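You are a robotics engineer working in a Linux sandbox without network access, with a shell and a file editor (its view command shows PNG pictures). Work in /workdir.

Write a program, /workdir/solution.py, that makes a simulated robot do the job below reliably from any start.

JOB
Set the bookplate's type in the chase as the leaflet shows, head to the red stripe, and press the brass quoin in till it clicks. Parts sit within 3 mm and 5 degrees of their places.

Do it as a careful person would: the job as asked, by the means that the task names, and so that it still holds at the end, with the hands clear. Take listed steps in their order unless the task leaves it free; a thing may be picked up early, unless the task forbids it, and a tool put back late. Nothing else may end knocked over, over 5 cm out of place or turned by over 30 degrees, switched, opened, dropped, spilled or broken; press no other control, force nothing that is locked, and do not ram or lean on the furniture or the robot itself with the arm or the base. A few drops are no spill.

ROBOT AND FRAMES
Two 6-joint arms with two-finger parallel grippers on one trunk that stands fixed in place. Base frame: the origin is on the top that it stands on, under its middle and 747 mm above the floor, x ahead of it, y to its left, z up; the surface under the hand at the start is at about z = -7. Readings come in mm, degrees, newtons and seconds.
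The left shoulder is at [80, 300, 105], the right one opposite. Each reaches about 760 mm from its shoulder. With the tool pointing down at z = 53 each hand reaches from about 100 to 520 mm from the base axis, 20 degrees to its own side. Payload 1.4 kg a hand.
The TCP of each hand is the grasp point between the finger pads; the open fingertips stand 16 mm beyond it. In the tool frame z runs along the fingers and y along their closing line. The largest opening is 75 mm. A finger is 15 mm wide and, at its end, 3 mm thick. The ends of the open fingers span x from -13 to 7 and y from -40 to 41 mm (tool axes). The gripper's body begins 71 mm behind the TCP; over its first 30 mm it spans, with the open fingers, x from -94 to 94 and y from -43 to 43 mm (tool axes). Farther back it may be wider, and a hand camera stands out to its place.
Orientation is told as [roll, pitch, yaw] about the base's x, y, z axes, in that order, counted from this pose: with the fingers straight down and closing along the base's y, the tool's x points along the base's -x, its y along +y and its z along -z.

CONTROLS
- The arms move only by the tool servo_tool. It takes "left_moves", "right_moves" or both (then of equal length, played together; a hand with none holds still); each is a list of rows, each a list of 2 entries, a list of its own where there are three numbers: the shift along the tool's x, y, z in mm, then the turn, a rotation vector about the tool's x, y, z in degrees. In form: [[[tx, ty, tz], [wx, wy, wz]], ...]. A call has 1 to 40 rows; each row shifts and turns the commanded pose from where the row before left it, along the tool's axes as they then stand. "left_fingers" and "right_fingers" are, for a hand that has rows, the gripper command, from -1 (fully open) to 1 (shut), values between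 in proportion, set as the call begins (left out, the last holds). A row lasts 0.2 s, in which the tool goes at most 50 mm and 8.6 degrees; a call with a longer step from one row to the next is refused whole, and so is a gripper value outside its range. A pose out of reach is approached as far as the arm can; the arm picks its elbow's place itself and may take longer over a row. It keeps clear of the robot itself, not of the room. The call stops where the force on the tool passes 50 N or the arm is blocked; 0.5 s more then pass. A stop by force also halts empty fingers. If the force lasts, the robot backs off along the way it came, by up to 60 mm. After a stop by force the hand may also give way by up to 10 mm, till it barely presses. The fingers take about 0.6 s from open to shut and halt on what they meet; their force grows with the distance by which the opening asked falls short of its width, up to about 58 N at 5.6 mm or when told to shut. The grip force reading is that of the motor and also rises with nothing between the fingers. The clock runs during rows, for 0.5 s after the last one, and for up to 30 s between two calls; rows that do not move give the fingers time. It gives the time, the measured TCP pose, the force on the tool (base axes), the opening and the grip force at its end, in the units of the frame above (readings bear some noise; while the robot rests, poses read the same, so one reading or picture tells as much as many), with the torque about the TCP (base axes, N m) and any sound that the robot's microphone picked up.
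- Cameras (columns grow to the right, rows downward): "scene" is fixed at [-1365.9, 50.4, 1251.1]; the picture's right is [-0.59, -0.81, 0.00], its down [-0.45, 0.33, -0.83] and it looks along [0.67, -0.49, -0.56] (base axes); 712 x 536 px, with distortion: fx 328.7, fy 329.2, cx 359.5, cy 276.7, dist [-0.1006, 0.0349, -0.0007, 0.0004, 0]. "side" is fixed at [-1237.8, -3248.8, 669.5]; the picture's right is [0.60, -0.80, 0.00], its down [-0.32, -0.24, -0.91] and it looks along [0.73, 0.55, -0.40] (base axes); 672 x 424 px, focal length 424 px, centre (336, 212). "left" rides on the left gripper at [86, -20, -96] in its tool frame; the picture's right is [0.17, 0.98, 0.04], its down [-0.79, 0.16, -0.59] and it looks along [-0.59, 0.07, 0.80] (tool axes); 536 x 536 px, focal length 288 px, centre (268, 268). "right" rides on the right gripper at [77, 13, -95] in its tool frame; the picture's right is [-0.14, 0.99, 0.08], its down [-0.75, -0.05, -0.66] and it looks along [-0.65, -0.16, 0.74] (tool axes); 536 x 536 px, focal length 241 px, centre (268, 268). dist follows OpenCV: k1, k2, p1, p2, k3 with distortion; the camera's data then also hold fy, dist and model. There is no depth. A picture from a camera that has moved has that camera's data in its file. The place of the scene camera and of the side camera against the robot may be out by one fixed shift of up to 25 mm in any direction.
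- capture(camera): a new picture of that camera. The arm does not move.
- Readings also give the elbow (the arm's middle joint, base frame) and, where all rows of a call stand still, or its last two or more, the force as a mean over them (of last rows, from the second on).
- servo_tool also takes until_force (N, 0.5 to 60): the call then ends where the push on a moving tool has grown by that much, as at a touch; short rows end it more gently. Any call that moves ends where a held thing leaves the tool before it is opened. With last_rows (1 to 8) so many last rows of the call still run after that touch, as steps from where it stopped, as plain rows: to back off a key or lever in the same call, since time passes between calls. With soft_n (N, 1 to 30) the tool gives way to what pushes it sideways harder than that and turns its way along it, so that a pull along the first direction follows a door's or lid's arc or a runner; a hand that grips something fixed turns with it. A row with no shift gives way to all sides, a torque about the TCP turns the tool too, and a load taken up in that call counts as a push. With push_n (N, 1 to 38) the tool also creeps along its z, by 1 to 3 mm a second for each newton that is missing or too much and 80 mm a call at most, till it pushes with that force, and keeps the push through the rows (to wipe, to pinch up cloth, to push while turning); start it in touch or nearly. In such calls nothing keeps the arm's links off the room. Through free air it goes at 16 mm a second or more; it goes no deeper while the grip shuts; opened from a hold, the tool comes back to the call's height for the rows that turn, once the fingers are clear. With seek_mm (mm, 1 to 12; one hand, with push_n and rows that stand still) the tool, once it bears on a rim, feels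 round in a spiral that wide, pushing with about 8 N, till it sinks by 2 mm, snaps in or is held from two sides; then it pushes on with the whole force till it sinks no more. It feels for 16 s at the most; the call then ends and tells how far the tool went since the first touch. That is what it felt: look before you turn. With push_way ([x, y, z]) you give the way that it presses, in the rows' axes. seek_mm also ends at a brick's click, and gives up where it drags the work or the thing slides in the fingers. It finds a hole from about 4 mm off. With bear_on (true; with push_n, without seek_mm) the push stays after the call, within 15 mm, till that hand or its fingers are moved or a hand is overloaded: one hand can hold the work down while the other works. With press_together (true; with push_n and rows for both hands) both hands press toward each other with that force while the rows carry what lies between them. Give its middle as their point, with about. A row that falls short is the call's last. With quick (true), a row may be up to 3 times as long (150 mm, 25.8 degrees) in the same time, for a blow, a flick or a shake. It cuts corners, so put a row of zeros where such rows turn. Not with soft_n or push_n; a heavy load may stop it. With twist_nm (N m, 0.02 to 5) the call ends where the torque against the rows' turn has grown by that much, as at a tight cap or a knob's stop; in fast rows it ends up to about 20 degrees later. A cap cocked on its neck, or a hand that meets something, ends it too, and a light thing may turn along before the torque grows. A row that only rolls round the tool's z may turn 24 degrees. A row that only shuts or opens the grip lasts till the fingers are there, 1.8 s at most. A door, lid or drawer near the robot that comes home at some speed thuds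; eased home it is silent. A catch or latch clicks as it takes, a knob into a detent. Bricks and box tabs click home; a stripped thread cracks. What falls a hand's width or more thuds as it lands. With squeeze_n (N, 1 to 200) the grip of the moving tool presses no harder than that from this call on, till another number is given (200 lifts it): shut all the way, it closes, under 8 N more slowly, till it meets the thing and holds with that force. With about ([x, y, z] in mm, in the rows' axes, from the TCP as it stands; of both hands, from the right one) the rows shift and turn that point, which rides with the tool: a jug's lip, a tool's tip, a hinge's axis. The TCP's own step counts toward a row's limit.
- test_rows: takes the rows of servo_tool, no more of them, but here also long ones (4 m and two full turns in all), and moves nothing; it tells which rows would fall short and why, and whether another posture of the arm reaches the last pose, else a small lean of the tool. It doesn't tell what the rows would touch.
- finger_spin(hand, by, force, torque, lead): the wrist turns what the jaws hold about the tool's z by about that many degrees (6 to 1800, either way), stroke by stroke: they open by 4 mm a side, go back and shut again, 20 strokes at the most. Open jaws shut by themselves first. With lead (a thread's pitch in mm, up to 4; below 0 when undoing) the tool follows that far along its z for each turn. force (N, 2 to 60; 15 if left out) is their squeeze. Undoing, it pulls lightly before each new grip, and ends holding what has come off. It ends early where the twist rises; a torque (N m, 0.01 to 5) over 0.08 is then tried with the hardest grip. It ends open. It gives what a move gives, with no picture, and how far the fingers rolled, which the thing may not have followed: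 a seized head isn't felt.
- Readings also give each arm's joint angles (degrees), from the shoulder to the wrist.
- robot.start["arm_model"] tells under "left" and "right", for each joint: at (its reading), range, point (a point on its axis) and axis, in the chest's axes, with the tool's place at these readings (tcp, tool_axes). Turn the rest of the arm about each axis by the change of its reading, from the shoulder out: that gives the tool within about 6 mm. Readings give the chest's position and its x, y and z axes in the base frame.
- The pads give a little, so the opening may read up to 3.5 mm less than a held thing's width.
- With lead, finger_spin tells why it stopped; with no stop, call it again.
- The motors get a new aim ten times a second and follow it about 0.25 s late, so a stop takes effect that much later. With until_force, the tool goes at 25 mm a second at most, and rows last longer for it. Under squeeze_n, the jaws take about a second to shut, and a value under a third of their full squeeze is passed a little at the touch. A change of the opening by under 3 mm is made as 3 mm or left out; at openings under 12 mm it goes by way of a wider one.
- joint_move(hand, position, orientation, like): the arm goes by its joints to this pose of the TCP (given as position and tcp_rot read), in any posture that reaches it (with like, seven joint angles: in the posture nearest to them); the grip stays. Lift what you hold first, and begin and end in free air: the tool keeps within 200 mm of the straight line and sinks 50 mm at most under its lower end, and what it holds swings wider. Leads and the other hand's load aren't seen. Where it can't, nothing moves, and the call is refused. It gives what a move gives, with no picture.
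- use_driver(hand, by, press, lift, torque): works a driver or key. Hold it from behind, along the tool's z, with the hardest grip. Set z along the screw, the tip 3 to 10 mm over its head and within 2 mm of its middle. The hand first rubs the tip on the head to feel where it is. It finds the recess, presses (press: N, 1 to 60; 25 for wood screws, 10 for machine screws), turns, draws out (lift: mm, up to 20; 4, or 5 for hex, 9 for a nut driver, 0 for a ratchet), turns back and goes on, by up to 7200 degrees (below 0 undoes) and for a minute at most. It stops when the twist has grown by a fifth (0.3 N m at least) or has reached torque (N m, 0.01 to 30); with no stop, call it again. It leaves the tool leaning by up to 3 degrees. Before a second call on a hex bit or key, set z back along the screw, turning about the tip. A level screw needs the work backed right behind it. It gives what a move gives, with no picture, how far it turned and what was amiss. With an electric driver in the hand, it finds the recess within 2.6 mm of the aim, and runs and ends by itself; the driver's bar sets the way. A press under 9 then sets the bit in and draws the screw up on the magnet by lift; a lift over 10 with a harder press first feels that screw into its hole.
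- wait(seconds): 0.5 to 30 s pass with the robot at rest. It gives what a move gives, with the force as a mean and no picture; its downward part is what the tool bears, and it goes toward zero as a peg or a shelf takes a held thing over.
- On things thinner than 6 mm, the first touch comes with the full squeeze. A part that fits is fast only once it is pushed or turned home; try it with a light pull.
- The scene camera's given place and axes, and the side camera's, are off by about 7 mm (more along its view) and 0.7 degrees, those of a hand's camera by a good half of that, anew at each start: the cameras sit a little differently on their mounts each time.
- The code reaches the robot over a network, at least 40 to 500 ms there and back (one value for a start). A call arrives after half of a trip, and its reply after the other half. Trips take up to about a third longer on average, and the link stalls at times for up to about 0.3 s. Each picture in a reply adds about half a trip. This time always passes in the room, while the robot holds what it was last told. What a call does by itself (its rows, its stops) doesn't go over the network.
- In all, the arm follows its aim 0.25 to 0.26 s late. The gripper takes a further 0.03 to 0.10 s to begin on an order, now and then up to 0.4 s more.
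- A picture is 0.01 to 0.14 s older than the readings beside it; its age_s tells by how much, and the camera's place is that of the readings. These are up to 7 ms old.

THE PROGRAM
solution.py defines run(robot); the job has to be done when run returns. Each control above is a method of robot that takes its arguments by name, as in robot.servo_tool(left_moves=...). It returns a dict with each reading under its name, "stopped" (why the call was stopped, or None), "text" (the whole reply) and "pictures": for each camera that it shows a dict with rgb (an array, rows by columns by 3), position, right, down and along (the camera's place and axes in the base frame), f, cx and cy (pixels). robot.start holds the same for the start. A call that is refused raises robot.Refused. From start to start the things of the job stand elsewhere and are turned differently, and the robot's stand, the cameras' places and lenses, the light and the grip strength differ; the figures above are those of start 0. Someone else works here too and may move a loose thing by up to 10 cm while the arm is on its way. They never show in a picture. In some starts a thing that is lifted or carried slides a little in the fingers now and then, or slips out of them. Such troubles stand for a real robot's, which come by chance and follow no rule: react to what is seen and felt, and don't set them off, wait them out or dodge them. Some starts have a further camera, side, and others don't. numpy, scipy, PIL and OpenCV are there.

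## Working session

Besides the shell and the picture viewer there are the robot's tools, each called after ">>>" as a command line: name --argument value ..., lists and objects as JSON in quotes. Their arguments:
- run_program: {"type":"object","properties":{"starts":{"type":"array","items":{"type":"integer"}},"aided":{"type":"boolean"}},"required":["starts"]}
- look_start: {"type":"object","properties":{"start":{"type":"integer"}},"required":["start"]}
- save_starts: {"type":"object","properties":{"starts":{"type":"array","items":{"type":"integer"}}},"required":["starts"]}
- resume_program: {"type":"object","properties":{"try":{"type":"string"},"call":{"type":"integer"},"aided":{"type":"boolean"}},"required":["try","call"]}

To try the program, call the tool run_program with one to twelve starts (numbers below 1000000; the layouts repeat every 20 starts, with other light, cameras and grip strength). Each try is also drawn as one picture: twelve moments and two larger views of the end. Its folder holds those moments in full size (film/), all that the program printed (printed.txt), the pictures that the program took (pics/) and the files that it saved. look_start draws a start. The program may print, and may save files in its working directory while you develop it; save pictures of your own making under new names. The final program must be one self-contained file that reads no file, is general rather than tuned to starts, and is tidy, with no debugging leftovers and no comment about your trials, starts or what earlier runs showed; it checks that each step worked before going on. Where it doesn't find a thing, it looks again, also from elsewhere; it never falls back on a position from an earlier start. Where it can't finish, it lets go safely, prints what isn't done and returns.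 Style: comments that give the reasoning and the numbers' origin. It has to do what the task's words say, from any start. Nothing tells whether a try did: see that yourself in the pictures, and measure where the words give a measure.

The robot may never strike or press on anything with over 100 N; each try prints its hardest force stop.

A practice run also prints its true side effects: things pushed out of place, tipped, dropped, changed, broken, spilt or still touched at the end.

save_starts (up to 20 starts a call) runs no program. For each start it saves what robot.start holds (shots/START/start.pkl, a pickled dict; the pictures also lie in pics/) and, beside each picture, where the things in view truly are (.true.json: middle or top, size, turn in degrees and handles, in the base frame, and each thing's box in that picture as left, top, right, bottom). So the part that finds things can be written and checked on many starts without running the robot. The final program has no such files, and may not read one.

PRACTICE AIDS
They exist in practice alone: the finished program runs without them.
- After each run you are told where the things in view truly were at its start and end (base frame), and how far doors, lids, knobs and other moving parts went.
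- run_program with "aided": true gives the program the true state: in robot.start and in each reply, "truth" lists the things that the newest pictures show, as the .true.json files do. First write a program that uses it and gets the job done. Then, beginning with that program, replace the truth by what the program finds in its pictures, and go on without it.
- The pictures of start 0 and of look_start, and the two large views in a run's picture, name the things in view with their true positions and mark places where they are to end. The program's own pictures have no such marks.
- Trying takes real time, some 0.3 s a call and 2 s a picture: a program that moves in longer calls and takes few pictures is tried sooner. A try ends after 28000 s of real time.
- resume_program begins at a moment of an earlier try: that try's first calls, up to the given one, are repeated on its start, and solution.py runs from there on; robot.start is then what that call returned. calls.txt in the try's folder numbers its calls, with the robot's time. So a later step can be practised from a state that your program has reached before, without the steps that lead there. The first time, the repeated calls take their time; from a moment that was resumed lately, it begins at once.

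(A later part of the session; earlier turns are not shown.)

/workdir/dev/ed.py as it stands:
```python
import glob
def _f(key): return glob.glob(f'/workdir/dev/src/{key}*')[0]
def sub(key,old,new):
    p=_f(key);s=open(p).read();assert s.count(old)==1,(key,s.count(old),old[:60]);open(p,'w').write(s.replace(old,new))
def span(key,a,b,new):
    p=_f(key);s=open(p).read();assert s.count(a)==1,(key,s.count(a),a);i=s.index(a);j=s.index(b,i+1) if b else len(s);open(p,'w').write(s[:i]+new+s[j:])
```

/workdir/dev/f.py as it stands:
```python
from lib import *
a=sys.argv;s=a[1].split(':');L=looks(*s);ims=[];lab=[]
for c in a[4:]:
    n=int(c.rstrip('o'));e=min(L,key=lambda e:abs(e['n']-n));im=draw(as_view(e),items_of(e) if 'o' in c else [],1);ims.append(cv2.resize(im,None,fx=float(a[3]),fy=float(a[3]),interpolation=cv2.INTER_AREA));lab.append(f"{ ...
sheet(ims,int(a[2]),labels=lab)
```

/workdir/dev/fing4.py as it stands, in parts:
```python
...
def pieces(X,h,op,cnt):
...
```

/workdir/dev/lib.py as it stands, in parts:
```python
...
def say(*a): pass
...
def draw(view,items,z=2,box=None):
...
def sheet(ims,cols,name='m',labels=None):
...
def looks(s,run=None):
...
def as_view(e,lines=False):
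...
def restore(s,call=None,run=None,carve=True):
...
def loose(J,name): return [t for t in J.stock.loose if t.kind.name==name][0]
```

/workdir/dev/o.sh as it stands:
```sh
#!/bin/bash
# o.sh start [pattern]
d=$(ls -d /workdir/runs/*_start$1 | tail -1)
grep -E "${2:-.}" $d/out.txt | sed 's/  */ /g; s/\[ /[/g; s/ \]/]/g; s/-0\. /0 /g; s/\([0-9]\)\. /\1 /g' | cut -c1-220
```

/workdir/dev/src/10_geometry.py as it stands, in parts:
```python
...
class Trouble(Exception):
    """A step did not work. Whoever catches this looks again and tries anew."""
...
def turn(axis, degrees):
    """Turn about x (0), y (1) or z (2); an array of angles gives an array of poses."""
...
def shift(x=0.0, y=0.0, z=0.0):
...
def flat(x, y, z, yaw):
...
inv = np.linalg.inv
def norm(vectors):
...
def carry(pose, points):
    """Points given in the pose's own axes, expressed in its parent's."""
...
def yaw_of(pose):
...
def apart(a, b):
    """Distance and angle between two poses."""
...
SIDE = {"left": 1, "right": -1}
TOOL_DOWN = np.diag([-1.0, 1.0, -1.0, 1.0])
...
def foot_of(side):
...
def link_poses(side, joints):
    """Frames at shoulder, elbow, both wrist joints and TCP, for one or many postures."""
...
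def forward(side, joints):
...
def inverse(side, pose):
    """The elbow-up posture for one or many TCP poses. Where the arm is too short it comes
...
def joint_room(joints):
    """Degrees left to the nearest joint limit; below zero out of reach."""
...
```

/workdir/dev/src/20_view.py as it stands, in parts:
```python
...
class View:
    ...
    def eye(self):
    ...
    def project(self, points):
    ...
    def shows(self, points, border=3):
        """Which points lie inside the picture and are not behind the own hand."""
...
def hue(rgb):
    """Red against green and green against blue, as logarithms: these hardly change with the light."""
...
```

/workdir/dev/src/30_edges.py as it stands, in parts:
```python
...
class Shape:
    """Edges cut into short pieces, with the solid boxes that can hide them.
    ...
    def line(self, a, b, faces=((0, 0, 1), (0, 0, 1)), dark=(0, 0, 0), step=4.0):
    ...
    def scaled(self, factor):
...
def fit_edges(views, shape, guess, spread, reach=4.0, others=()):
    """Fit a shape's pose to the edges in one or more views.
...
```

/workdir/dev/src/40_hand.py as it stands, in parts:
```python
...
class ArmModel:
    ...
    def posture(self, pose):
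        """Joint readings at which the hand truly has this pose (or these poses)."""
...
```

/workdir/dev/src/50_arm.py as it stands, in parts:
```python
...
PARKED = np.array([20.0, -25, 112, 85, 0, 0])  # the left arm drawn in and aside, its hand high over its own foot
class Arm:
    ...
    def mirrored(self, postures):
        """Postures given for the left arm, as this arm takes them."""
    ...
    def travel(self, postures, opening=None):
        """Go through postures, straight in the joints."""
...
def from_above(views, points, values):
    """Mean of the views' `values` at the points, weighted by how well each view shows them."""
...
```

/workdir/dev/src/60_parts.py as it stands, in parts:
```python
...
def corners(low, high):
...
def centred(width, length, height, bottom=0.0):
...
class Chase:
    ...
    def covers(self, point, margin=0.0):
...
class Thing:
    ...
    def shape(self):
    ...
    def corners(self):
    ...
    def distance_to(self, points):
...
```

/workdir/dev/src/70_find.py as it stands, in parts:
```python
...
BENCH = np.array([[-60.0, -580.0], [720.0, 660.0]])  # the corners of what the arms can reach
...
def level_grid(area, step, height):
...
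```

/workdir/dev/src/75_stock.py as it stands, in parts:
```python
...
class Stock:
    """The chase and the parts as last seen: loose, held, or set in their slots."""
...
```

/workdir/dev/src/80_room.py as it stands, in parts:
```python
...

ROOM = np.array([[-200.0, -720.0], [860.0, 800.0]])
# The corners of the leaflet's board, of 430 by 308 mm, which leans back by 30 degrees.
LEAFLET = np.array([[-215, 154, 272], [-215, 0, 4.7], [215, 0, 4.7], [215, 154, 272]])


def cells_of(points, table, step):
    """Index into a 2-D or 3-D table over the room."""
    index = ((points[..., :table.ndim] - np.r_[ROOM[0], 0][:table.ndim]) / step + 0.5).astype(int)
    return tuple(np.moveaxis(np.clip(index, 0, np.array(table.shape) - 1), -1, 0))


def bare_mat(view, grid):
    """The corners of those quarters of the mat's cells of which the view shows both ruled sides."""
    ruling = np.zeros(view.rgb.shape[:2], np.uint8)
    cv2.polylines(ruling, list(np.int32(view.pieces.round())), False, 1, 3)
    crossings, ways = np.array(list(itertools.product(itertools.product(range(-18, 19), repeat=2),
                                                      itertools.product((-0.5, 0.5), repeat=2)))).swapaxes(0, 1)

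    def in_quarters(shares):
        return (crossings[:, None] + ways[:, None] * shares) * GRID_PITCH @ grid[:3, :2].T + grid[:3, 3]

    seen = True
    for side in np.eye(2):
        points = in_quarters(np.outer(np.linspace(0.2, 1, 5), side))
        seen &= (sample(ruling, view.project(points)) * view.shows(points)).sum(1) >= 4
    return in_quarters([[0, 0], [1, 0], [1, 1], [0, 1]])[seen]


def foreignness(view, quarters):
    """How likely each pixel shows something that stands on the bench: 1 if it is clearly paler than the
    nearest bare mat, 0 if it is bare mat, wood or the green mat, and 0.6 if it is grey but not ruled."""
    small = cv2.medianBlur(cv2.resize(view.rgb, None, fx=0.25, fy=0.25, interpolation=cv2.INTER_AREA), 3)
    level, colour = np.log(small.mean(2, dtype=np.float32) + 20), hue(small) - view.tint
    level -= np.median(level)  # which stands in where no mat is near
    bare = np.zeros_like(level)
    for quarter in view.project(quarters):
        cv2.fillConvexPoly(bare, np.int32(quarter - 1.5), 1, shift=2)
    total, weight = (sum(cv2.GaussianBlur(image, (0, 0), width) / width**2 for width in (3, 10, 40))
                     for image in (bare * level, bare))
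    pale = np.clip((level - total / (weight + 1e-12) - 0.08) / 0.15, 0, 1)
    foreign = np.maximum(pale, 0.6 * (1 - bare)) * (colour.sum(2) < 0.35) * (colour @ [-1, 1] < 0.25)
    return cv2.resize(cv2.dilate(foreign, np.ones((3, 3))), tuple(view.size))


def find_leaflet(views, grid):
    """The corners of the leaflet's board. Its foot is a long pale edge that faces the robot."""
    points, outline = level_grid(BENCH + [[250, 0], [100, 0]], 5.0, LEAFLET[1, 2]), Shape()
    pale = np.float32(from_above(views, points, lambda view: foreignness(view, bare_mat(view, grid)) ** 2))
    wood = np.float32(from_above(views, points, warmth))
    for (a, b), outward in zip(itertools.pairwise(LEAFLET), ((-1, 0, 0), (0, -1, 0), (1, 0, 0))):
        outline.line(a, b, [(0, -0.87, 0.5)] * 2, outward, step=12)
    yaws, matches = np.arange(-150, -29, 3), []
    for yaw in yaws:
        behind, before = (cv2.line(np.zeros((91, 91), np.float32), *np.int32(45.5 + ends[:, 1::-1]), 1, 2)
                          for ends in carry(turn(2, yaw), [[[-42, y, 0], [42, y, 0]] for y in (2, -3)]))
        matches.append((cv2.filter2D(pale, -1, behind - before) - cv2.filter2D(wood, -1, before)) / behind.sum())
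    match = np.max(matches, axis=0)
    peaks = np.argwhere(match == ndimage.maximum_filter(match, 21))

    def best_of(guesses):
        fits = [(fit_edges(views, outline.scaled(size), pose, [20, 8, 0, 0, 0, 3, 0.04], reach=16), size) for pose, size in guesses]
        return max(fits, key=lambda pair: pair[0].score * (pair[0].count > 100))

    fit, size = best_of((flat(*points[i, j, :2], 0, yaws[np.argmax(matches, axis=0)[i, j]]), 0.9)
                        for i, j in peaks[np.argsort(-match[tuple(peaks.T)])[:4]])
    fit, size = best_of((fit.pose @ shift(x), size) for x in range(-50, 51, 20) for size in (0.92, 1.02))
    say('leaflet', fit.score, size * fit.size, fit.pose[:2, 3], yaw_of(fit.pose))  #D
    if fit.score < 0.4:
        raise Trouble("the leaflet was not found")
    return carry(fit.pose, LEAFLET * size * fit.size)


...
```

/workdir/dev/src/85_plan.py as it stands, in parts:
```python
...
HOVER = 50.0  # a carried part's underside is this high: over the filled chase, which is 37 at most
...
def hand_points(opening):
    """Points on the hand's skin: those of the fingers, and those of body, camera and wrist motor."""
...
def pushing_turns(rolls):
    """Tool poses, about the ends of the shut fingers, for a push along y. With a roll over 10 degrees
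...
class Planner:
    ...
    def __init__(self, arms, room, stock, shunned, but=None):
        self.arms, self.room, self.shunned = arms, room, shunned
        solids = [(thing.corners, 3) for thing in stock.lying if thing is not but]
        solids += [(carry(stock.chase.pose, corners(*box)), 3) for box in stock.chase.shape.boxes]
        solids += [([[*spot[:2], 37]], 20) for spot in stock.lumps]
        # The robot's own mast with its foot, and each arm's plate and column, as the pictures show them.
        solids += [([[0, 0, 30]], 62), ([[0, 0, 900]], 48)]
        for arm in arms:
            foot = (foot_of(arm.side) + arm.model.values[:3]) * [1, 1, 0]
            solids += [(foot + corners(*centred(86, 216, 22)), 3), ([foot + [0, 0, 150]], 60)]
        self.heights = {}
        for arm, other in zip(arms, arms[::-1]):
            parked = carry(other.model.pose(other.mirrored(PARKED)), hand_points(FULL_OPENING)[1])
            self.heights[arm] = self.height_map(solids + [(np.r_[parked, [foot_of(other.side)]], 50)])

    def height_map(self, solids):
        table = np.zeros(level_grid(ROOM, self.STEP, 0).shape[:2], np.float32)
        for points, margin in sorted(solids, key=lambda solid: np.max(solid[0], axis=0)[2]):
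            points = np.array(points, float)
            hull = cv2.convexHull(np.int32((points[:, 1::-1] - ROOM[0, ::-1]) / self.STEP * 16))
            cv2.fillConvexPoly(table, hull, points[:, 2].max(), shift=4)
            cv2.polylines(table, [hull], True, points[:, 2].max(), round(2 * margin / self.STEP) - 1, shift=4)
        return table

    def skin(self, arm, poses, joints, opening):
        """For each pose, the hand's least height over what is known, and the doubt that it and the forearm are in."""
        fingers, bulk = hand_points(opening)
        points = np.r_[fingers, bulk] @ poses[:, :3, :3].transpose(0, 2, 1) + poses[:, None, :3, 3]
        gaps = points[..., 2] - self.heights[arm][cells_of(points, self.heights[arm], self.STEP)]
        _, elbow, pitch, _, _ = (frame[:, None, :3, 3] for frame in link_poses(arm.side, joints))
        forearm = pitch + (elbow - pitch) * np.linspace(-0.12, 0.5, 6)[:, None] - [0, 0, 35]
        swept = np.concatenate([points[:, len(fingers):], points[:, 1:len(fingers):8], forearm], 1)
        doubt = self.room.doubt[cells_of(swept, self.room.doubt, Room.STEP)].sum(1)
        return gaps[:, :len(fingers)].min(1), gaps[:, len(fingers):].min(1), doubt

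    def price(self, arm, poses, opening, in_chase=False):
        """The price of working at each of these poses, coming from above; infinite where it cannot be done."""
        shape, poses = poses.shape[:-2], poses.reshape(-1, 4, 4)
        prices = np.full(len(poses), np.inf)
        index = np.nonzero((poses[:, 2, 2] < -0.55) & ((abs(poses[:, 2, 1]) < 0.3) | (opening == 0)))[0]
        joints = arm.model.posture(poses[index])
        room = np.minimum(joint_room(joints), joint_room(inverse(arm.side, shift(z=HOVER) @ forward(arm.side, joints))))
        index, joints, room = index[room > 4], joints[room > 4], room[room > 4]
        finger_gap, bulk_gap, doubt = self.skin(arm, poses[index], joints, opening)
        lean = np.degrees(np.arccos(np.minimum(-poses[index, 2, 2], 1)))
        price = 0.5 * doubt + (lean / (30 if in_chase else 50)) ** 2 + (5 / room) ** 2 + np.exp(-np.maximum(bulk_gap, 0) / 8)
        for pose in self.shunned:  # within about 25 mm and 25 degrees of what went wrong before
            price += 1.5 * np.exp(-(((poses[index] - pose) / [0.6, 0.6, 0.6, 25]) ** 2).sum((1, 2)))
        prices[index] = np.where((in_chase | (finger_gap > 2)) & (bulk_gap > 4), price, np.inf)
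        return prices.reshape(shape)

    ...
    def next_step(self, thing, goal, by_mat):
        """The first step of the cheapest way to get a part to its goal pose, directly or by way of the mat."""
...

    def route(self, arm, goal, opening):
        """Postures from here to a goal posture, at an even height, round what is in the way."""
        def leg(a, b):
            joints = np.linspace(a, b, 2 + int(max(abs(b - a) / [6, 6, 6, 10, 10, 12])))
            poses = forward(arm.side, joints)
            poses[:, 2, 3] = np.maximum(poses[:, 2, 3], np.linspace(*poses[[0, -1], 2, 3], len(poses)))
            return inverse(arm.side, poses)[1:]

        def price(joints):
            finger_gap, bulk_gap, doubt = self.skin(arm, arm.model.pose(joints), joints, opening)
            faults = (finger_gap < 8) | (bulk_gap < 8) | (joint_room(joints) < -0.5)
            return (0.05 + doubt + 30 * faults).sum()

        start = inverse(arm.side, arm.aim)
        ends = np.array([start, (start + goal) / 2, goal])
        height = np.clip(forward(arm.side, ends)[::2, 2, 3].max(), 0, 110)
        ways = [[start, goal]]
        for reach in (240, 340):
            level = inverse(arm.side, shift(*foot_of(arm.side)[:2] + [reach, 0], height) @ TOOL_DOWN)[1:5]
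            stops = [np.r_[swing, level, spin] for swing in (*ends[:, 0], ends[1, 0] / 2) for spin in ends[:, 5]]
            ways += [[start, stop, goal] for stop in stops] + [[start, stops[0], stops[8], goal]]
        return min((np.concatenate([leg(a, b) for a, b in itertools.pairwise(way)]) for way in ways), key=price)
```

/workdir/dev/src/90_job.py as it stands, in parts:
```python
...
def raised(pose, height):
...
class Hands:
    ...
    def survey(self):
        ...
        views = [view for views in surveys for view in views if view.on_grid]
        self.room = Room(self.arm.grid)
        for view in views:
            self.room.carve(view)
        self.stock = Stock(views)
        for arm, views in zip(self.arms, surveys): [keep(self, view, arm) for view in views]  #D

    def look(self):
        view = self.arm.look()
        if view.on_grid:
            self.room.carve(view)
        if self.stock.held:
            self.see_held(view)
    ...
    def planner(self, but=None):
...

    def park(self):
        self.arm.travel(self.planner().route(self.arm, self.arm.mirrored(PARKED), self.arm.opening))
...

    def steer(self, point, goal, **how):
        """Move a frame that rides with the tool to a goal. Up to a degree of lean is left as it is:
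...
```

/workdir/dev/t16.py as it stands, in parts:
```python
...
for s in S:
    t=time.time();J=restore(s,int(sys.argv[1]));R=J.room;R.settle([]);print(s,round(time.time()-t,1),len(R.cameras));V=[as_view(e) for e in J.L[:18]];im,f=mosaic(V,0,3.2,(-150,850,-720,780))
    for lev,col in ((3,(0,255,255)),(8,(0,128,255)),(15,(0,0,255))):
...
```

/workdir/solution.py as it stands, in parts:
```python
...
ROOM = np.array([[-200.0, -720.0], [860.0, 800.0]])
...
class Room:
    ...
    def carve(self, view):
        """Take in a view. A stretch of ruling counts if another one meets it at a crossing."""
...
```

View /workdir/pics/m.png

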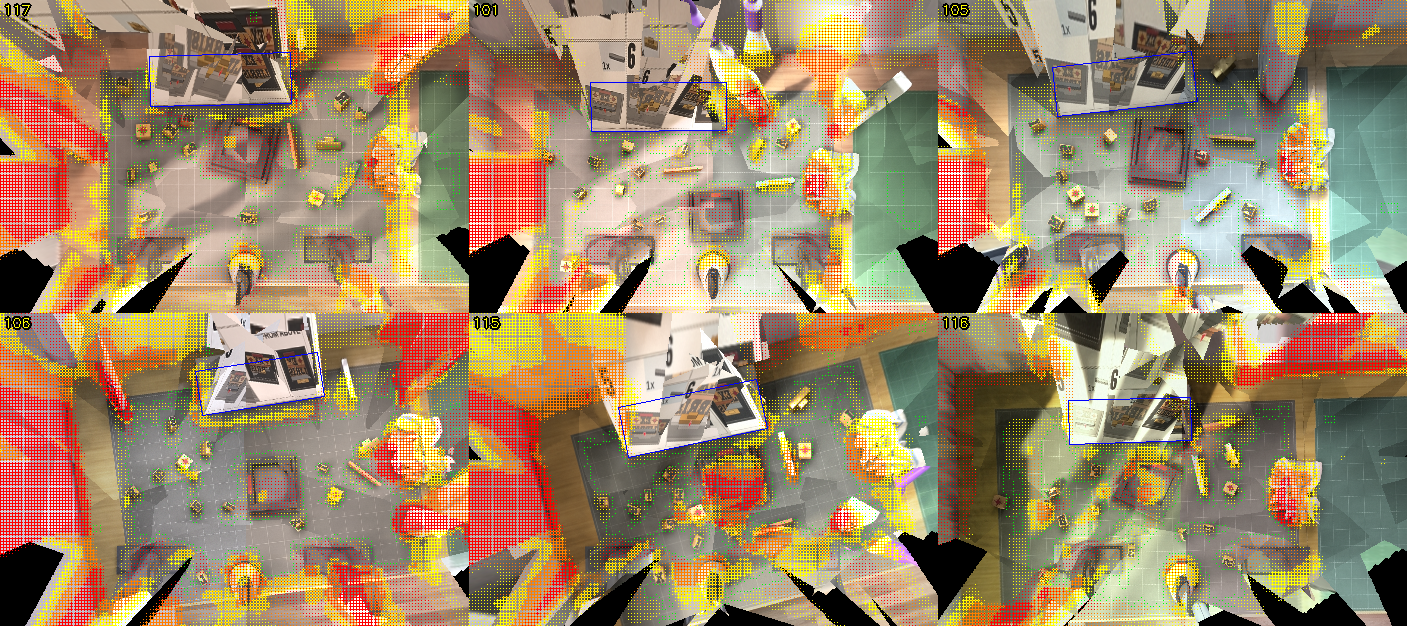

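```bash
cd /workdir/dev && python3 - <<'E'
from ed import *
span('80','# The corners of the leaflet\'s board, of 430','def cells_of','\n\n')
span('80','def find_leaflet(',None,'''class Leaflet:
    """A board of 430 by 308 mm that leans back by 30 degrees. Its foot is a long pale edge that faces the robot."""

    BOARD = np.array([[-215, 154, 272], [-215, 0, 4.7], [215, 0, 4.7], [215, 154, 272]])
    DEPTH = 200  # with its prop

    def __init__(self, views, grid):
        outline = Shape()
        for (a, b), outward in zip(itertools.pairwise(self.BOARD), ((-1, 0, 0), (0, -1, 0), (1, 0, 0))):
            outline.line(a, b, [(0, -0.87, 0.5)] * 2, outward, step=12)

        def best_of(guesses):
            fits = [(fit_edges(views, outline.scaled(size), pose, [20, 8, 0, 0, 0, 3, 0.04], reach=16), size)
                    for pose, size in guesses]
            return max(fits, key=lambda pair: pair[0].score * (pair[0].count > 100))

        fit, size = best_of((pose, 0.9) for pose in self.pale_edges(views, grid))
        fit, size = best_of((fit.pose @ shift(x), size) for x in range(-50, 51, 20) for size in (0.92, 1.02))
        say('leaflet', fit.score, size * fit.size, fit.pose[:2, 3], yaw_of(fit.pose))  #D
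        if fit.score < 0.4:
            raise Trouble("the leaflet was not found")
        self.frame = fit.pose @ np.diag([size * fit.size] * 3 + [1])

    def pale_edges(self, views, grid):
        """Poses along the four clearest edges of the board's length, with grey in front and pale behind."""
        points = level_grid(BENCH + [[250, 0], [100, 0]], 5.0, self.BOARD[1, 2])
        pale = np.float32(from_above(views, points, lambda view: foreignness(view, bare_mat(view, grid)) ** 2))
        wood = np.float32(from_above(views, points, warmth))
        yaws, matches = np.arange(-150, -29, 3), []
        for yaw in yaws:
            behind, before = (cv2.line(np.zeros((91, 91), np.float32), *np.int32(45.5 + ends[:, 1::-1]), 1, 2)
                              for ends in carry(turn(2, yaw), [[[-42, y, 0], [42, y, 0]] for y in (2, -3)]))
            matches.append((cv2.filter2D(pale, -1, behind - before) - cv2.filter2D(wood, -1, before)) / behind.sum())
        match, yaw = np.max(matches, axis=0), yaws[np.argmax(matches, axis=0)]
        peaks = np.argwhere(match == ndimage.maximum_filter(match, 21))
        return [flat(*points[i, j, :2], 0, yaw[i, j]) for i, j in peaks[np.argsort(-match[tuple(peaks.T)])[:4]]]

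    def height_at(self, spots, margin):
        x, y, _ = np.moveaxis(carry(inv(self.frame), spots), -1, 0)
        height = np.interp(y + margin, self.BOARD[2:, 1], [0, self.BOARD[3, 2]]) * self.frame[2, 2]
        return height * (abs(x) < self.BOARD[3, 0] + margin) * (y < self.DEPTH + margin)

    def mask(self, view):
        """1 where the view shows the board."""
        edges = np.linspace(self.BOARD[:2], self.BOARD[:1:-1], 20)
        points = carry(self.frame, np.linspace(edges[:, 0], edges[:, 1], 20))
        ahead, mask = points[(points - view.eye) @ view.pose[:3, 2] > 10], np.zeros(view.rgb.shape[:2], np.float32)
        return cv2.fillConvexPoly(mask, cv2.convexHull(np.int32(view.project(ahead))), 1) if len(ahead) else mask


class Room:
    STEP = 10.0

    def __init__(self, views, grid):
        self.grid, self.leaflet, self.spots = grid, Leaflet(views, grid), level_grid(ROOM, self.STEP, 0.0)
        self.levels = np.arange(30, 300, 20)  # from just over the parts, of which some are pale too
        self.air = self.spots[:, :, None] + np.outer(self.levels, [0, 0, 1])
        self.votes, self.voices = np.zeros((2, *self.air.shape[:3]), np.float32)
        self.ruled, self.known = np.zeros((2, *self.spots.shape[:2]), bool)
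        self.cameras, self.open_mat, self.doubt = [], None, None
        for view in views:
            self.take_in(view)

    def take_in(self, view):
        """Let a view vote on every cell of air that it shows, unless a like view has done so."""
        if not view.on_grid or any(max(np.divide(apart(view.pose, pose), (60, 20))) < 1 for pose in self.cameras):
            return
        quarters = bare_mat(view, self.grid)
        if len(quarters) < 6:
            return
        self.cameras.append(view.pose)
        self.ruled[cells_of(quarters, self.ruled, self.STEP)] = True
        shown = view.shows(self.air)
        pixels = tuple(np.int32(view.project(self.air[shown]) + 0.5).T[::-1])
        # Against the leaflet nothing can be told.
        voice = (1 - self.leaflet.mask(view)[pixels]) * np.minimum(300 / norm(self.air[shown] - view.eye), 1) ** 2
        self.voices[shown] += voice
        self.votes[shown] += voice * foreignness(view, quarters)[pixels]

    def settle(self, stock):
        """Work out for each cell of air how likely it is taken up, with a soft rim of about 20 mm."""
        self.known |= stock.chase.covers(self.spots, 15)
        for thing in stock.lying:
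            self.known |= thing.distance_to(self.spots) < 18
        for side in SIDE:
            self.known |= (abs(self.spots - foot_of(side))[..., :2] < FOOT_PLATE[1, :2] + 15).all(2)
        share = (self.votes + 0.13) / (self.voices + 0.25)  # what no view shows comes out slightly doubtful
        solid = np.clip((share - 0.45) / 0.3, 0, 1) * ~self.known[..., None]
        solid = np.minimum.accumulate(solid, axis=2)  # nothing floats
        heights = np.arange(0, 400, self.STEP)
        solid = solid[..., abs(heights[:, None] - self.levels).argmin(1)] * (heights < 300)
        solid += 2 * (heights < self.leaflet.height_at(self.spots, 0)[..., None])
        self.open_mat = ndimage.binary_closing(self.ruled, np.ones((6, 6))) & (solid[..., 0] < 0.5)
        for lump in stock.lumps:  # often only one flank of it was seen
            solid[norm(self.spots - lump) < 35, :5] += 0.3
        self.doubt = ndimage.gaussian_filter(np.float32(solid), 1.2)


''')
sub('80','''[860.0, 800.0]])
''','''[860.0, 800.0]])
FOOT_PLATE = centred(86, 216, 22)  # under each arm
''')
sub('85','corners(*centred(86, 216, 22))','corners(*FOOT_PLATE)')
sub('85','''        self.heights = {}
''','''        self.heights, leaflet = {}, room.leaflet.height_at(level_grid(ROOM, self.STEP, 0), margin=6)
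''')
sub('85','''self.height_map(solids + [''','''self.height_map(leaflet, solids + [''')
sub('85','''    def height_map(self, solids):
        table = np.zeros(level_grid(ROOM, self.STEP, 0).shape[:2], np.float32)
''','''    def height_map(self, ground, solids):
        table = np.zeros(ground.shape, np.float32)
''')
sub('85','''        return table
''','''        return np.maximum(table, ground)
''')
span('85','    def skin(self','    def price(','''    def skin(self, arm, poses, joints, fingers, bulk):
        """For each pose: the least height over what is known of the fingers, that of the rest of
        the hand and the forearm, and the price of the doubt that they are in."""
        _, elbow, pitch, _, _ = (frame[:, None, :3, 3] for frame in link_poses(arm.side, joints))
        forearm = pitch + (elbow - pitch) * np.linspace(-0.12, 0.5, 6)[:, None] - [0, 0, 35]
        hand = np.r_[fingers, bulk] @ poses[:, :3, :3].transpose(0, 2, 1) + poses[:, None, :3, 3]
        points = np.concatenate([hand, forearm], 1)
        gaps = points[..., 2] - self.heights[arm][cells_of(points, self.heights[arm], self.STEP)]
        doubt = self.room.doubt[cells_of(points, self.room.doubt, Room.STEP)]
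        return gaps[:, :len(fingers)].min(1), gaps[:, len(fingers):].min(1), 5 * doubt.max(1) + 10 * doubt.mean(1)

''')
sub('85','self.skin(arm, poses[index], joints, opening)','self.skin(arm, poses[index], joints, *hand_points(opening))')
sub('85','price = 0.5 * doubt + (lean','price = doubt + (lean')
span('85','    def route(self',None,'''    def route(self, arm, goal, opening, load):
        """Postures from here to a goal posture, over or round what is in the way. `load` is points on the held
        part, in the tool's axes. The moving arm sags and cuts corners, so it arches up where it can."""
        fingers, bulk = hand_points(opening)
        fingers = np.r_[fingers, load]

        def leg(a, b, arch):
            joints = np.linspace(a, b, 2 + int(max(abs(b - a) / [4, 5, 5, 8, 8, 12])))
            poses, true = forward(arm.side, joints), arm.model.pose(joints)
            lowest = (true[:, 2, :3] @ fingers.T).min(1) + true[:, 2, 3]
            even = np.linspace(lowest[0], lowest[-1], len(poses))
            ramp = 0.7 * norm(poses[:, None, :2, 3] - poses[[0, -1], :2, 3]).min(1)
            poses[:, 2, 3] += np.maximum(np.clip(arch, even, even + ramp) - lowest, 0)
            return inverse(arm.side, poses)[1:]

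        def price(joints):
            finger_gap, bulk_gap, doubt = self.skin(arm, arm.model.pose(joints), joints, fingers, bulk)
            gap = np.minimum(finger_gap, bulk_gap)
            faults = (gap < 0) | (joint_room(joints) < -1.5)
            return (0.04 + doubt + 3 * np.exp(-np.maximum(gap, 0) / 10) + 1e3 * faults).sum()

        start = inverse(arm.side, arm.aim)
        ends, ways = np.array([start, (start + goal) / 2, goal]), [[start, goal]]
        for reach, height in ((220, 100), (330, 100), (260, 170)):
            level = inverse(arm.side, shift(*foot_of(arm.side)[:2] + [reach, 0], height) @ turn(1, -10) @ TOOL_DOWN)[1:5]
            stops = [np.r_[swing, level, spin] for swing in (*ends[:, 0], ends[1, 0] / 2) for spin in ends[:, 5]]
            ways += [[start, stop, goal] for stop in stops] + [[start, stops[0], stops[8], goal]]
        best = min((np.concatenate([leg(a, b, arch) for a, b in itertools.pairwise(way)])
                    for way in ways for arch in (0, HOVER + 30)), key=price)
        if price(best) > 12: say('route', price(best), np.max(self.skin(arm, arm.model.pose(best), best, fingers, bulk)[2]))  #D
        if price(best) > 1e3:
            raise Trouble(f"no free way was found for the {arm.side} arm")
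        return best


''')
sub('90','''        self.room = Room(self.arm.grid)
        for view in views:
            self.room.carve(view)
        self.stock = Stock(views)
''','''        self.room, self.stock = Room(views, self.arm.grid), Stock(views)
''')
sub('90','''        if view.on_grid:
            self.room.carve(view)
''','''        self.room.take_in(view)
''')
span('90','    def park(self):','    def steer(','''    def travel(self, posture, opening=None):
        arm, held = self.arm, self.stock.held
        load = carry(self.in_hand, held.kind.body.pieces[::3, 0]) if held else np.zeros((0, 3))
        arm.travel(self.planner().route(arm, posture, max(arm.opening, opening or 0), load), opening)

    def park(self):
        self.travel(self.arm.mirrored(PARKED))

    def go(self, arm, pose, opening=None, above=0.0):
        """Bring a hand to a pose, or to so far above it; the other arm makes way first."""
        if arm is not self.arm:
            self.park()
            self.arm = arm
        self.trying = pose
        self.travel(arm.model.posture(raised(pose, above)), opening)

''')
E
./o.sh 101 'short' ; cat > t14.py <<'E'
from lib import *
import lib
lib.say=print
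J=restore(117,420);a=J.arms[0];L=looks(117);e=L[-1];q=loose(J,'quoin');J.stock.loose.remove(q)
a.aim=a.read=forward('left',a.model.posture(raised(a.pose,50)));t=time.time();P=J.planner();print(time.time()-t);ih=e['mount']@inv(e['pose'])@e['held'][1]
R=P.route(a,e['joints'],28,carry(ih,q.kind.body.pieces[::3,0]));T=a.model.pose(R);print(time.time()-t)
print('lowest of quoin',[round(carry(t@ih,q.kind.shape.pieces[:,0])[:,2].min()) for t in T])
J=restore(101,450);P=J.planner();K=J.stock;sl=K.slots[-2]
for roll in (13,7,0):
    tools=K.chase.pose@shift(*sl.place+[0,-sl.kind.size[1]/2-10,9])@pushing_turns([roll]);print(roll,[P.price(a,tools,0,True) for a in J.arms])
for s in (117,101,105,106,115,116,107,103):
    lib.say=lambda *a:0
    J=restore(s,34);K=J.stock;out=[]
    for t in K.loose:
        sl=[x for x in K.slots if x.kind is t.kind]
        if not sl: continue
        lib.say=lambda *a:out.append('%s %s %.1f/%.1f'%(a[1],a[2][0],a[5],a[3]) if a[0]=='plan' else '(shove %.1f)'%a[2])
        try: J.planner(t).next_step(t,K.chase.pose@shift(*sl[0].place),False)
        except Trouble as e: out.append(str(e))
    print(s,', '.join(out))
E
python3 t14.py
```

```text
133 234 short 18.47 1.66 [52.13 -4.61 146.27 59.04 33.76 -56.08] [52.91 -7.81 143.33 65.26 32.61 -57.28] ['head pan, tilt: [19.4, 57.6]']
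133 234 Trouble the left arm fell short: None ['advance', 'bring_on', 'take', 'steer', 'move', 'follow']
138 245 short 23.86 51.07 [112.93 -31.25 133 68.95 -11.73 -54.69] [104.46 -32.8 133.52 67.92 2.61 3.53] ['head pan, tilt: [19.4, 57.6]']
138 245 Trouble the left arm fell short: None ['recover', 'look_round', 'go', 'travel', 'follow']
leaflet 0.8518118724323748 1.0505999912261543 [514.17  71.75] -88.63351652241955
0.04944157600402832
route 14.098446797344776 2.1461177
0.1506795883178711
lowest of quoin [80, 79, 79, 79, 63, 79, 79, 79, 79, 71, 47]
leaflet 0.8664309244773465 1.0065176394351654 [430.91 172.81] -89.82276905080138
13 [array([inf, inf, inf, inf, inf, inf, inf, inf, inf, inf]), array([inf, inf, inf, inf, inf, inf, inf, inf, inf, inf])]
7 [array([1.83, 1.72, 2.23, 2.14,  inf,  inf,  inf,  inf,  inf,  inf]), array([ inf,  inf,  inf,  inf,  inf, 1.6 , 1.88, 1.82, 2.23,  inf])]
0 [array([0.9 , 0.88, 1.39, 1.32,  inf,  inf,  inf,  inf,  inf,  inf]), array([ inf,  inf,  inf,  inf,  inf, 0.72, 0.97, 0.94, 1.27,  inf])]
117 (shove inf), L l 4.6/7.5, star r 0.4/1.8, star l 2.2/3.7, I l 1.5/3.8, E r 1.4/2.9, I r 1.8/4.2, S l 2.5/4.0, X l 1.8/3.5, R r 1.3/3.3, B l 2.4/5.4, reglet r 2.2/3.8, bar r 3.8/5.9, quoin r 0.7/6.1
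101 (shove 11.5), L l 5.4/7.6, B l 1.3/1.6, R r 1.6/1.9, E l 1.4/1.7, X l 1.0/4.1, S r 2.5/5.2, star r 2.8/5.5, I l 1.6/2.8, I l 3.4/7.0, star l 3.5/6.5, reglet r 1.9/2.0, bar r 1.8/2.0, quoin r 1.3/8.2Traceback (most recent call last):
  File "/workdir/dev/t14.py", line 18, in <module>
    try: J.planner(t).next_step(t,K.chase.pose@shift(*sl[0].place),False)
         ~~~~~~~~~~~~~~~~~~~~~~^^^^^^^^^^^^^^^^^^^^^^^^^^^^^^^^^^^^^^^^^^
  File "/workdir/dev/src/85_plan.py", line 205, in next_step
    poses, prices = self.ways_on(thing, ends[0])
                    ~~~~~~~~~~~~^^^^^^^^^^^^^^^^
  File "/workdir/dev/src/85_plan.py", line 181, in ways_on
    takes = puts = self.grip_prices(stops, grips)
                   ~~~~~~~~~~~~~~~~^^^^^^^^^^^^^^
  File "/workdir/dev/src/85_plan.py", line 140, in grip_prices
    tools = np.array(poses)[:, None] @ np.array([grip.pose @ about_pad(lean) for grip in grips])
            ~~~~~~~~~~~~~~~~~~~~~~~~~^~~~~~~~~~~~~~~~~~~~~~~~~~~~~~~~~~~~~~~~~~~~~~~~~~~~~~~~~~~
ValueError: matmul: Input operand 1 has a mismatch in its core dimension 0, with gufunc signature (n?,k),(k,m?)->(n?,m?) (size 4 is different from 1)
```

```bash
cd /workdir/dev && cat > t17.py <<'E'
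from lib import *
L=looks(105);ims=[]
I=(9,10,12,15,16,17)
V=[as_view(L[i],True) for i in I]
ims=[cv2.resize(draw(v,[],1),(250,250),interpolation=cv2.INTER_AREA) for v in V]
ims+=[cv2.cvtColor(np.uint8(cv2.resize(foreignness(v,bare_mat(v,L[0]['grid'])),(250,250))[::-1,::-1]*255),8) for v in V]
sheet(ims,6)
E
python3 t17.py
```

```text
(no output)
```

View /workdir/pics/m.png

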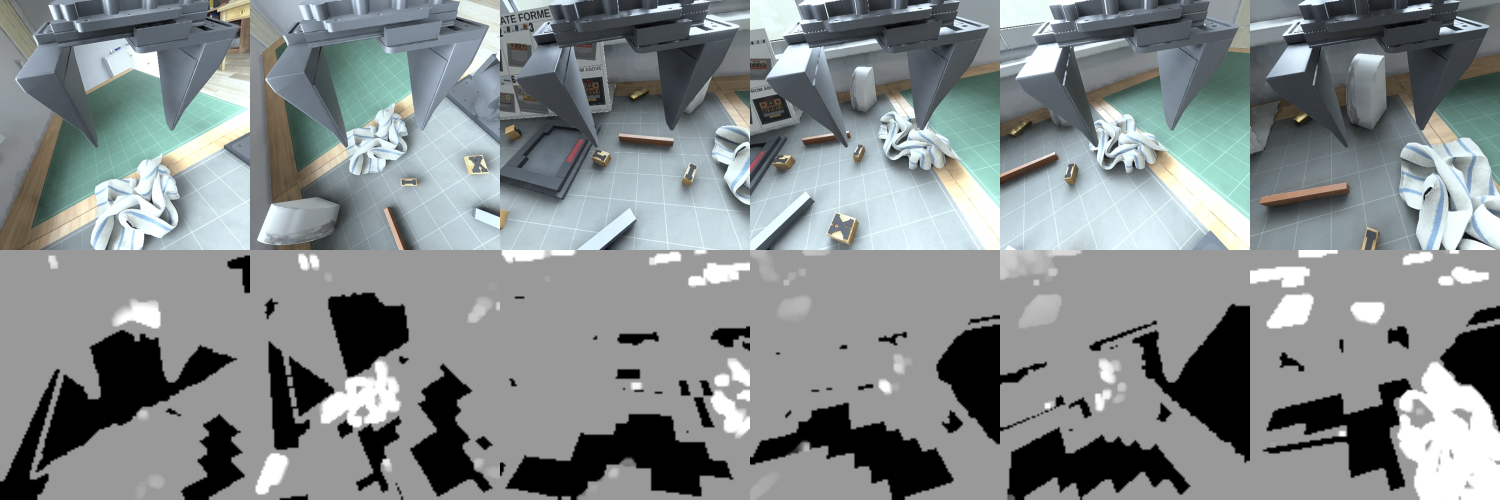

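```bash
cd /workdir/dev && python3 - <<'E'
from ed import *
span('80','def foreignness(','class Leaflet','''def foreignness(view, quarters):
    """How likely each pixel shows something that stands on the bench: 0 for wood, the green mat, and the grey
    mat as far as it goes on from its ruled quarters without an edge; 1 for what is paler than that; else 0.6."""
    small = cv2.resize(cv2.medianBlur(view.rgb, 9), None, fx=0.25, fy=0.25, interpolation=cv2.INTER_AREA)
    level, colour, square = np.log(small.mean(2, dtype=np.float32) + 20), hue(small) - view.tint, np.ones((3, 3))
    grey = (colour.sum(2) < 0.3) & (colour @ [-1, 1] < 0.25)
    ruled = np.zeros_like(level)
    for quarter in view.project(quarters):
        cv2.fillConvexPoly(ruled, np.int32(quarter - 1.5), 1, shift=2)
    smooth = grey & (view.open_sight[2::4, 2::4] > 0) & (cv2.morphologyEx(level, cv2.MORPH_GRADIENT, square) < 0.08)
    regions, count = ndimage.label(ndimage.binary_opening(smooth, square))
    mat = np.float32(np.r_[0, ndimage.mean(ruled, regions, 1 + np.arange(count)) > 0.1][regions])
    total, weight = (sum(cv2.GaussianBlur(image, (0, 0), width) / width**2 for width in (3, 10, 40))
                     for image in (mat * level, mat))
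    foreign = np.clip(0.6 + 2 * (level - total / (weight + 1e-20)), 0.6, 1) * grey * (1 - cv2.dilate(mat, square))
    return cv2.resize(foreign, tuple(view.size))


''')
E
sed -i 's/R.settle(\[\])/R.settle(J.stock)/' t16.py; python3 t17.py; cp ../pics/m.png ../pics/m2.png; python3 t16.py 34 117 101 105 106 115 116 | grep leaf
```

```text
leaflet 0.8515434113187605 1.0506041453545474 [514.17  71.75] -88.63229615409728Traceback (most recent call last):
  File "/workdir/dev/t16.py", line 10, in <module>
    cv2.polylines(im,[np.array([f(p) for p in R.leaflet])],True,(255,0,0),1);ims.append(im)
                                              ^^^^^^^^^
TypeError: 'Leaflet' object is not iterable
```

```bash
cd /workdir/dev && sed -i 's/for p in R.leaflet\]/for p in carry(R.leaflet.frame,Leaflet.BOARD)]/' t16.py; python3 t16.py 34 117 101 105 106 115 116 | grep leaf | cut -c1-60
```

```text
leaflet 0.8515434113187605 1.0506041453545474 [514.17  71.75
leaflet 0.8663992672796973 1.0065179133036886 [430.91 172.81
leaflet 0.8783110899269208 1.0440341660088108 [500.47 174.12
leaflet 0.8849761314206535 0.918135830367923 [552.42 -63.44]
leaflet 0.7658715221643688 1.0260404377282462 [435.66  42.48
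leaflet 0.8006598296784814 0.9068989657024538 [435.3  162.78
```

View /workdir/pics/m.png

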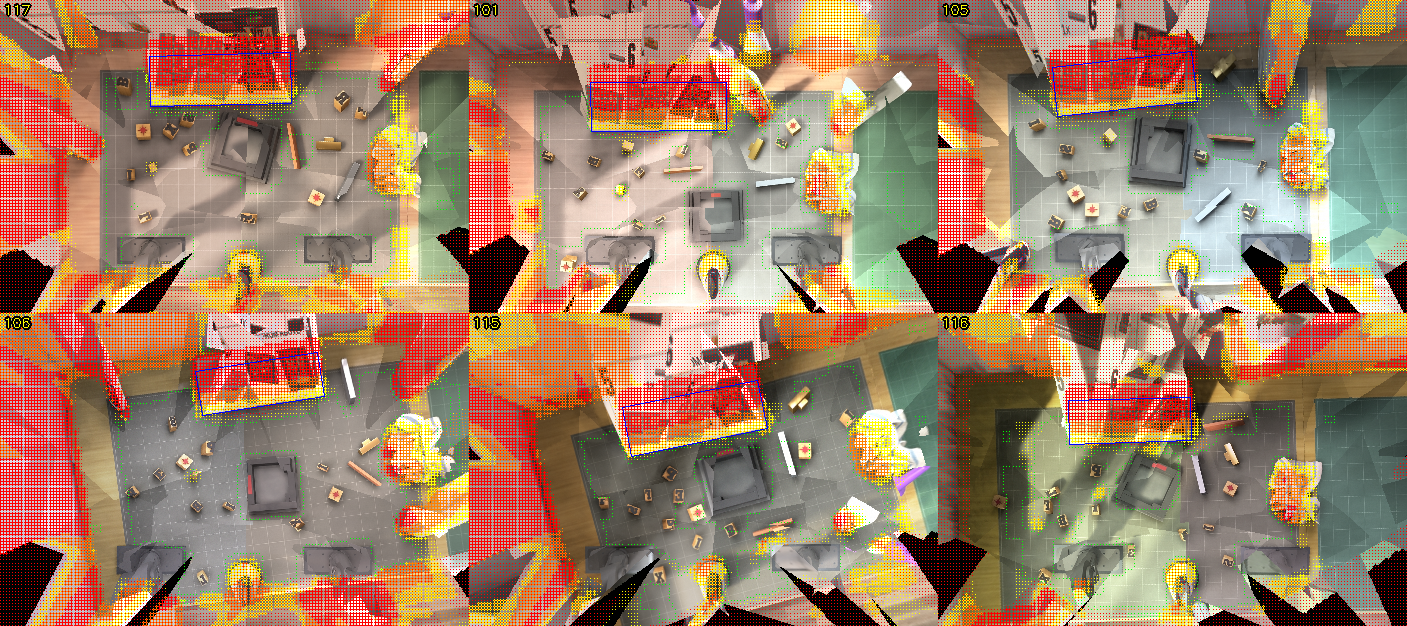

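```bash
cd /workdir/dev && python3 - <<'E'
from ed import *
sub('80','''for size in (0.92, 1.02))
''','''for size in (0.92, 1.02))
        # It may have caught on the printed frame, 10 mm inside either side.
        fit, size = best_of((fit.pose @ shift(x), size * fit.size + more) for x in (-5, 0, 5) for more in (0, 0.025, 0.05))
''')
sub('80','''list(np.int32(view.pieces.round()))''','''list(np.int32(view.pieces[is_grey(view.piece_hues - view.tint)].round()))''')
sub('80','''def bare_mat(''','''def is_grey(hues):
    """Neither as orange as the bench nor as green as the other mat."""
    return (hues.sum(-1) < 0.3) & (hues @ [-1, 1] < 0.25)


def bare_mat(''')
sub('80','''    level, colour, square = np.log(small.mean(2, dtype=np.float32) + 20), hue(small) - view.tint, np.ones((3, 3))
    grey = (colour.sum(2) < 0.3) & (colour @ [-1, 1] < 0.25)
''','''    level, grey, square = np.log(small.mean(2, dtype=np.float32) + 20), is_grey(hue(small) - view.tint), np.ones((3, 3))
''')
sub('80','''ndimage.binary_closing(self.ruled, np.ones((6, 6))) & (solid[..., 0] < 0.5)''','''ndimage.binary_closing(self.ruled, np.ones((12, 12))) & (solid[..., 0] < 0.3)''')
E
sed -i '4,10d' t14.py; python3 t14.py; python3 f.py 101 4 0.6 130o 132o 137o 141o; python3 - <<'E'
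from lib import *
for e in looks(101):
    if 126<e['n']<152: print(e['n'],e['joints'].round(),(e['pose']@inv(e['mount']))[:3,3].round(),e['pose'][:3,3].round())
E
```

```text
117 L l 2.5/4.5, star r 0.3/1.2, star l 0.3/1.7, I l 0.3/0.7, E r 0.5/1.3, I r 0.4/1.9, S l 1.5/2.0, X l 0.3/1.8, R r 0.4/1.2, B l 0.6/2.5, reglet r 0.9/1.6, bar r 2.5/3.7, quoin r 0.1/4.3
101 L l 0.1/1.4, B l 0.4/0.7, R l 1.4/1.5, E l 0.5/0.7, X l 0.0/1.2, S r 0.3/1.5, star r 0.5/1.7, I l 0.1/0.2, I l 2.3/3.4, star l 3.4/4.9, reglet l 0.2/0.2, bar r 0.6/0.7, quoin r 0.4/5.1
105 L l 0.4/0.5, S l 0.3/1.3, I r 2.0/3.8, star l 0.3/1.0, I l 0.6/1.1, star l 1.3/2.0, X r 0.3/0.8, R l 1.1/1.8, E l 0.4/0.6, B l 0.2/0.4, reglet r 0.5/1.1, bar l 0.7/0.8, (shove 11.3)
106 star l 0.3/0.5, I r 0.1/0.2, X r 0.1/0.2, star r 0.0/0.1, I r 0.1/0.1, R l 0.3/0.9, E l 0.1/1.3, B l 0.2/0.7, S l 1.1/1.5, L l 0.8/2.8, reglet r 2.1/2.4, bar r 1.1/2.7, quoin r 3.0/7.8
130 [-70.  25.  85.  68.   0. -21.] [190. -20.  78.] [169.  67. 176.]
132 [ 53.  -8. 143.  67.  32. -58.] [ 27. 451.  68.] [ 15. 439. 200.]
137 [ 99. -34. 134.  67.  10.  37.] [ 36. 438.  99.] [129. 382. 176.]
141 [ 99. -40. 136.  72.  10.  38.] [ 44. 413. 100.] [136. 359. 178.]
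143 [104. -26. 137.  63.  15.  66.] [ 23. 452.  68.] [131. 457. 145.]
145 [102. -27. 143.  57.  16.  66.] [ 22. 453.  46.] [132. 456. 120.]
148 [103. -25. 147.  50.  16.  66.] [ 20. 453.  22.] [130. 457.  96.]
151 [-60.  39.  64.  60.   0.  -2.] [290. -97.  75.] [219. -12. 147.]Traceback (most recent call last):
  File "/workdir/dev/t14.py", line 11, in <module>
    try: J.planner(t).next_step(t,K.chase.pose@shift(*sl[0].place),False)
         ~~~~~~~~~~~~~~~~~~~~~~^^^^^^^^^^^^^^^^^^^^^^^^^^^^^^^^^^^^^^^^^^
  File "/workdir/dev/src/85_plan.py", line 205, in next_step
    poses, prices = self.ways_on(thing, ends[0])
                    ~~~~~~~~~~~~^^^^^^^^^^^^^^^^
  File "/workdir/dev/src/85_plan.py", line 181, in ways_on
    takes = puts = self.grip_prices(stops, grips)
                   ~~~~~~~~~~~~~~~~^^^^^^^^^^^^^^
  File "/workdir/dev/src/85_plan.py", line 140, in grip_prices
    tools = np.array(poses)[:, None] @ np.array([grip.pose @ about_pad(lean) for grip in grips])
            ~~~~~~~~~~~~~~~~~~~~~~~~~^~~~~~~~~~~~~~~~~~~~~~~~~~~~~~~~~~~~~~~~~~~~~~~~~~~~~~~~~~~
ValueError: matmul: Input operand 1 has a mismatch in its core dimension 0, with gufunc signature (n?,k),(k,m?)->(n?,m?) (size 4 is different from 1)
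```

View /workdir/pics/m.png

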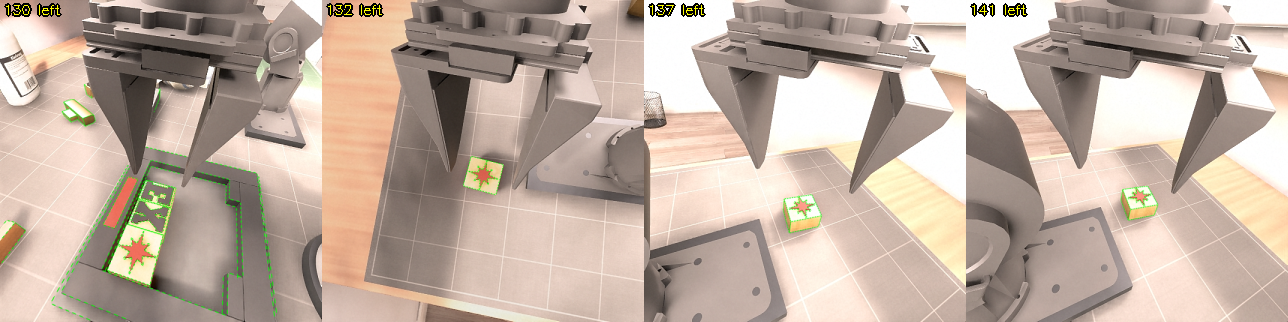

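```bash
cd /workdir/dev && sed -n '131,140p' ../runs/019_start101/calls.txt; python3 - <<'E'
from lib import *
J=restore(101,137);a=J.arms[0];P=J.planner()
for q in ([52.13,-4.61,146.27,59.04,33.76,-56.08],[52.91,-7.81,143.33,65.26,32.61,-57.28],[112.93,-31.25,133,68.95,-11.73,-54.69],[104.46,-32.8,133.52,67.92,2.61,3.53]):
    q=np.array(q);T=a.model.pose(q);B=carry(T,hand_points(50)[1]);r=norm(B[:,:2]-[60,300]);print(T[:3,3].round(),'lowest',B[B[:,2].argmin()].round(),'nearest',r.min().round(),B[r.argmin()].round(),hand_points(50)[1][r.argmin()],np.ravel(P.skin(a,T[None],q[None],*hand_points(50))))
J=restore(115,34);P=J.planner();print(J.room.ruled.sum(),J.room.open_mat.sum(),[len(P.stops(J.stock.kinds[n],[np.eye(4)]))//12 for n in ('I','quoin','bar')])
E
```

```text
131 232.8 s servo_tool
132 232.8 s capture
133 234.0 s servo_tool
134 235.6 s servo_tool
135 236.8 s servo_tool
136 242.9 s servo_tool
137 243.0 s capture
138 244.8 s servo_tool
139 245.9 s servo_tool
140 247.8 s servo_tool
[ 27. 454.  48.] lowest [137. 392.  44.] nearest 97.0 [ 73. 396.  74.] [-25. -50. -54.] [27.4  31.4   0.13]
[ 27. 453.  66.] lowest [137. 391.  65.] nearest 97.0 [ 73. 396.  94.] [-25. -50. -54.] [47.35 52.04  0.08]
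[  6. 433. 102.] lowest [-48. 439. 152.] nearest 74.0 [  0. 343. 210.] [  50.  -40. -125.] [ 75.09 130.02   0.24]
[ 26. 424. 103.] lowest [ 80. 426. 154.] nearest 15.0 [ 74. 306. 206.] [ 106.    0. -125.] [85.7  14.78  0.01]
552 3620 [13, 9, 0]
```

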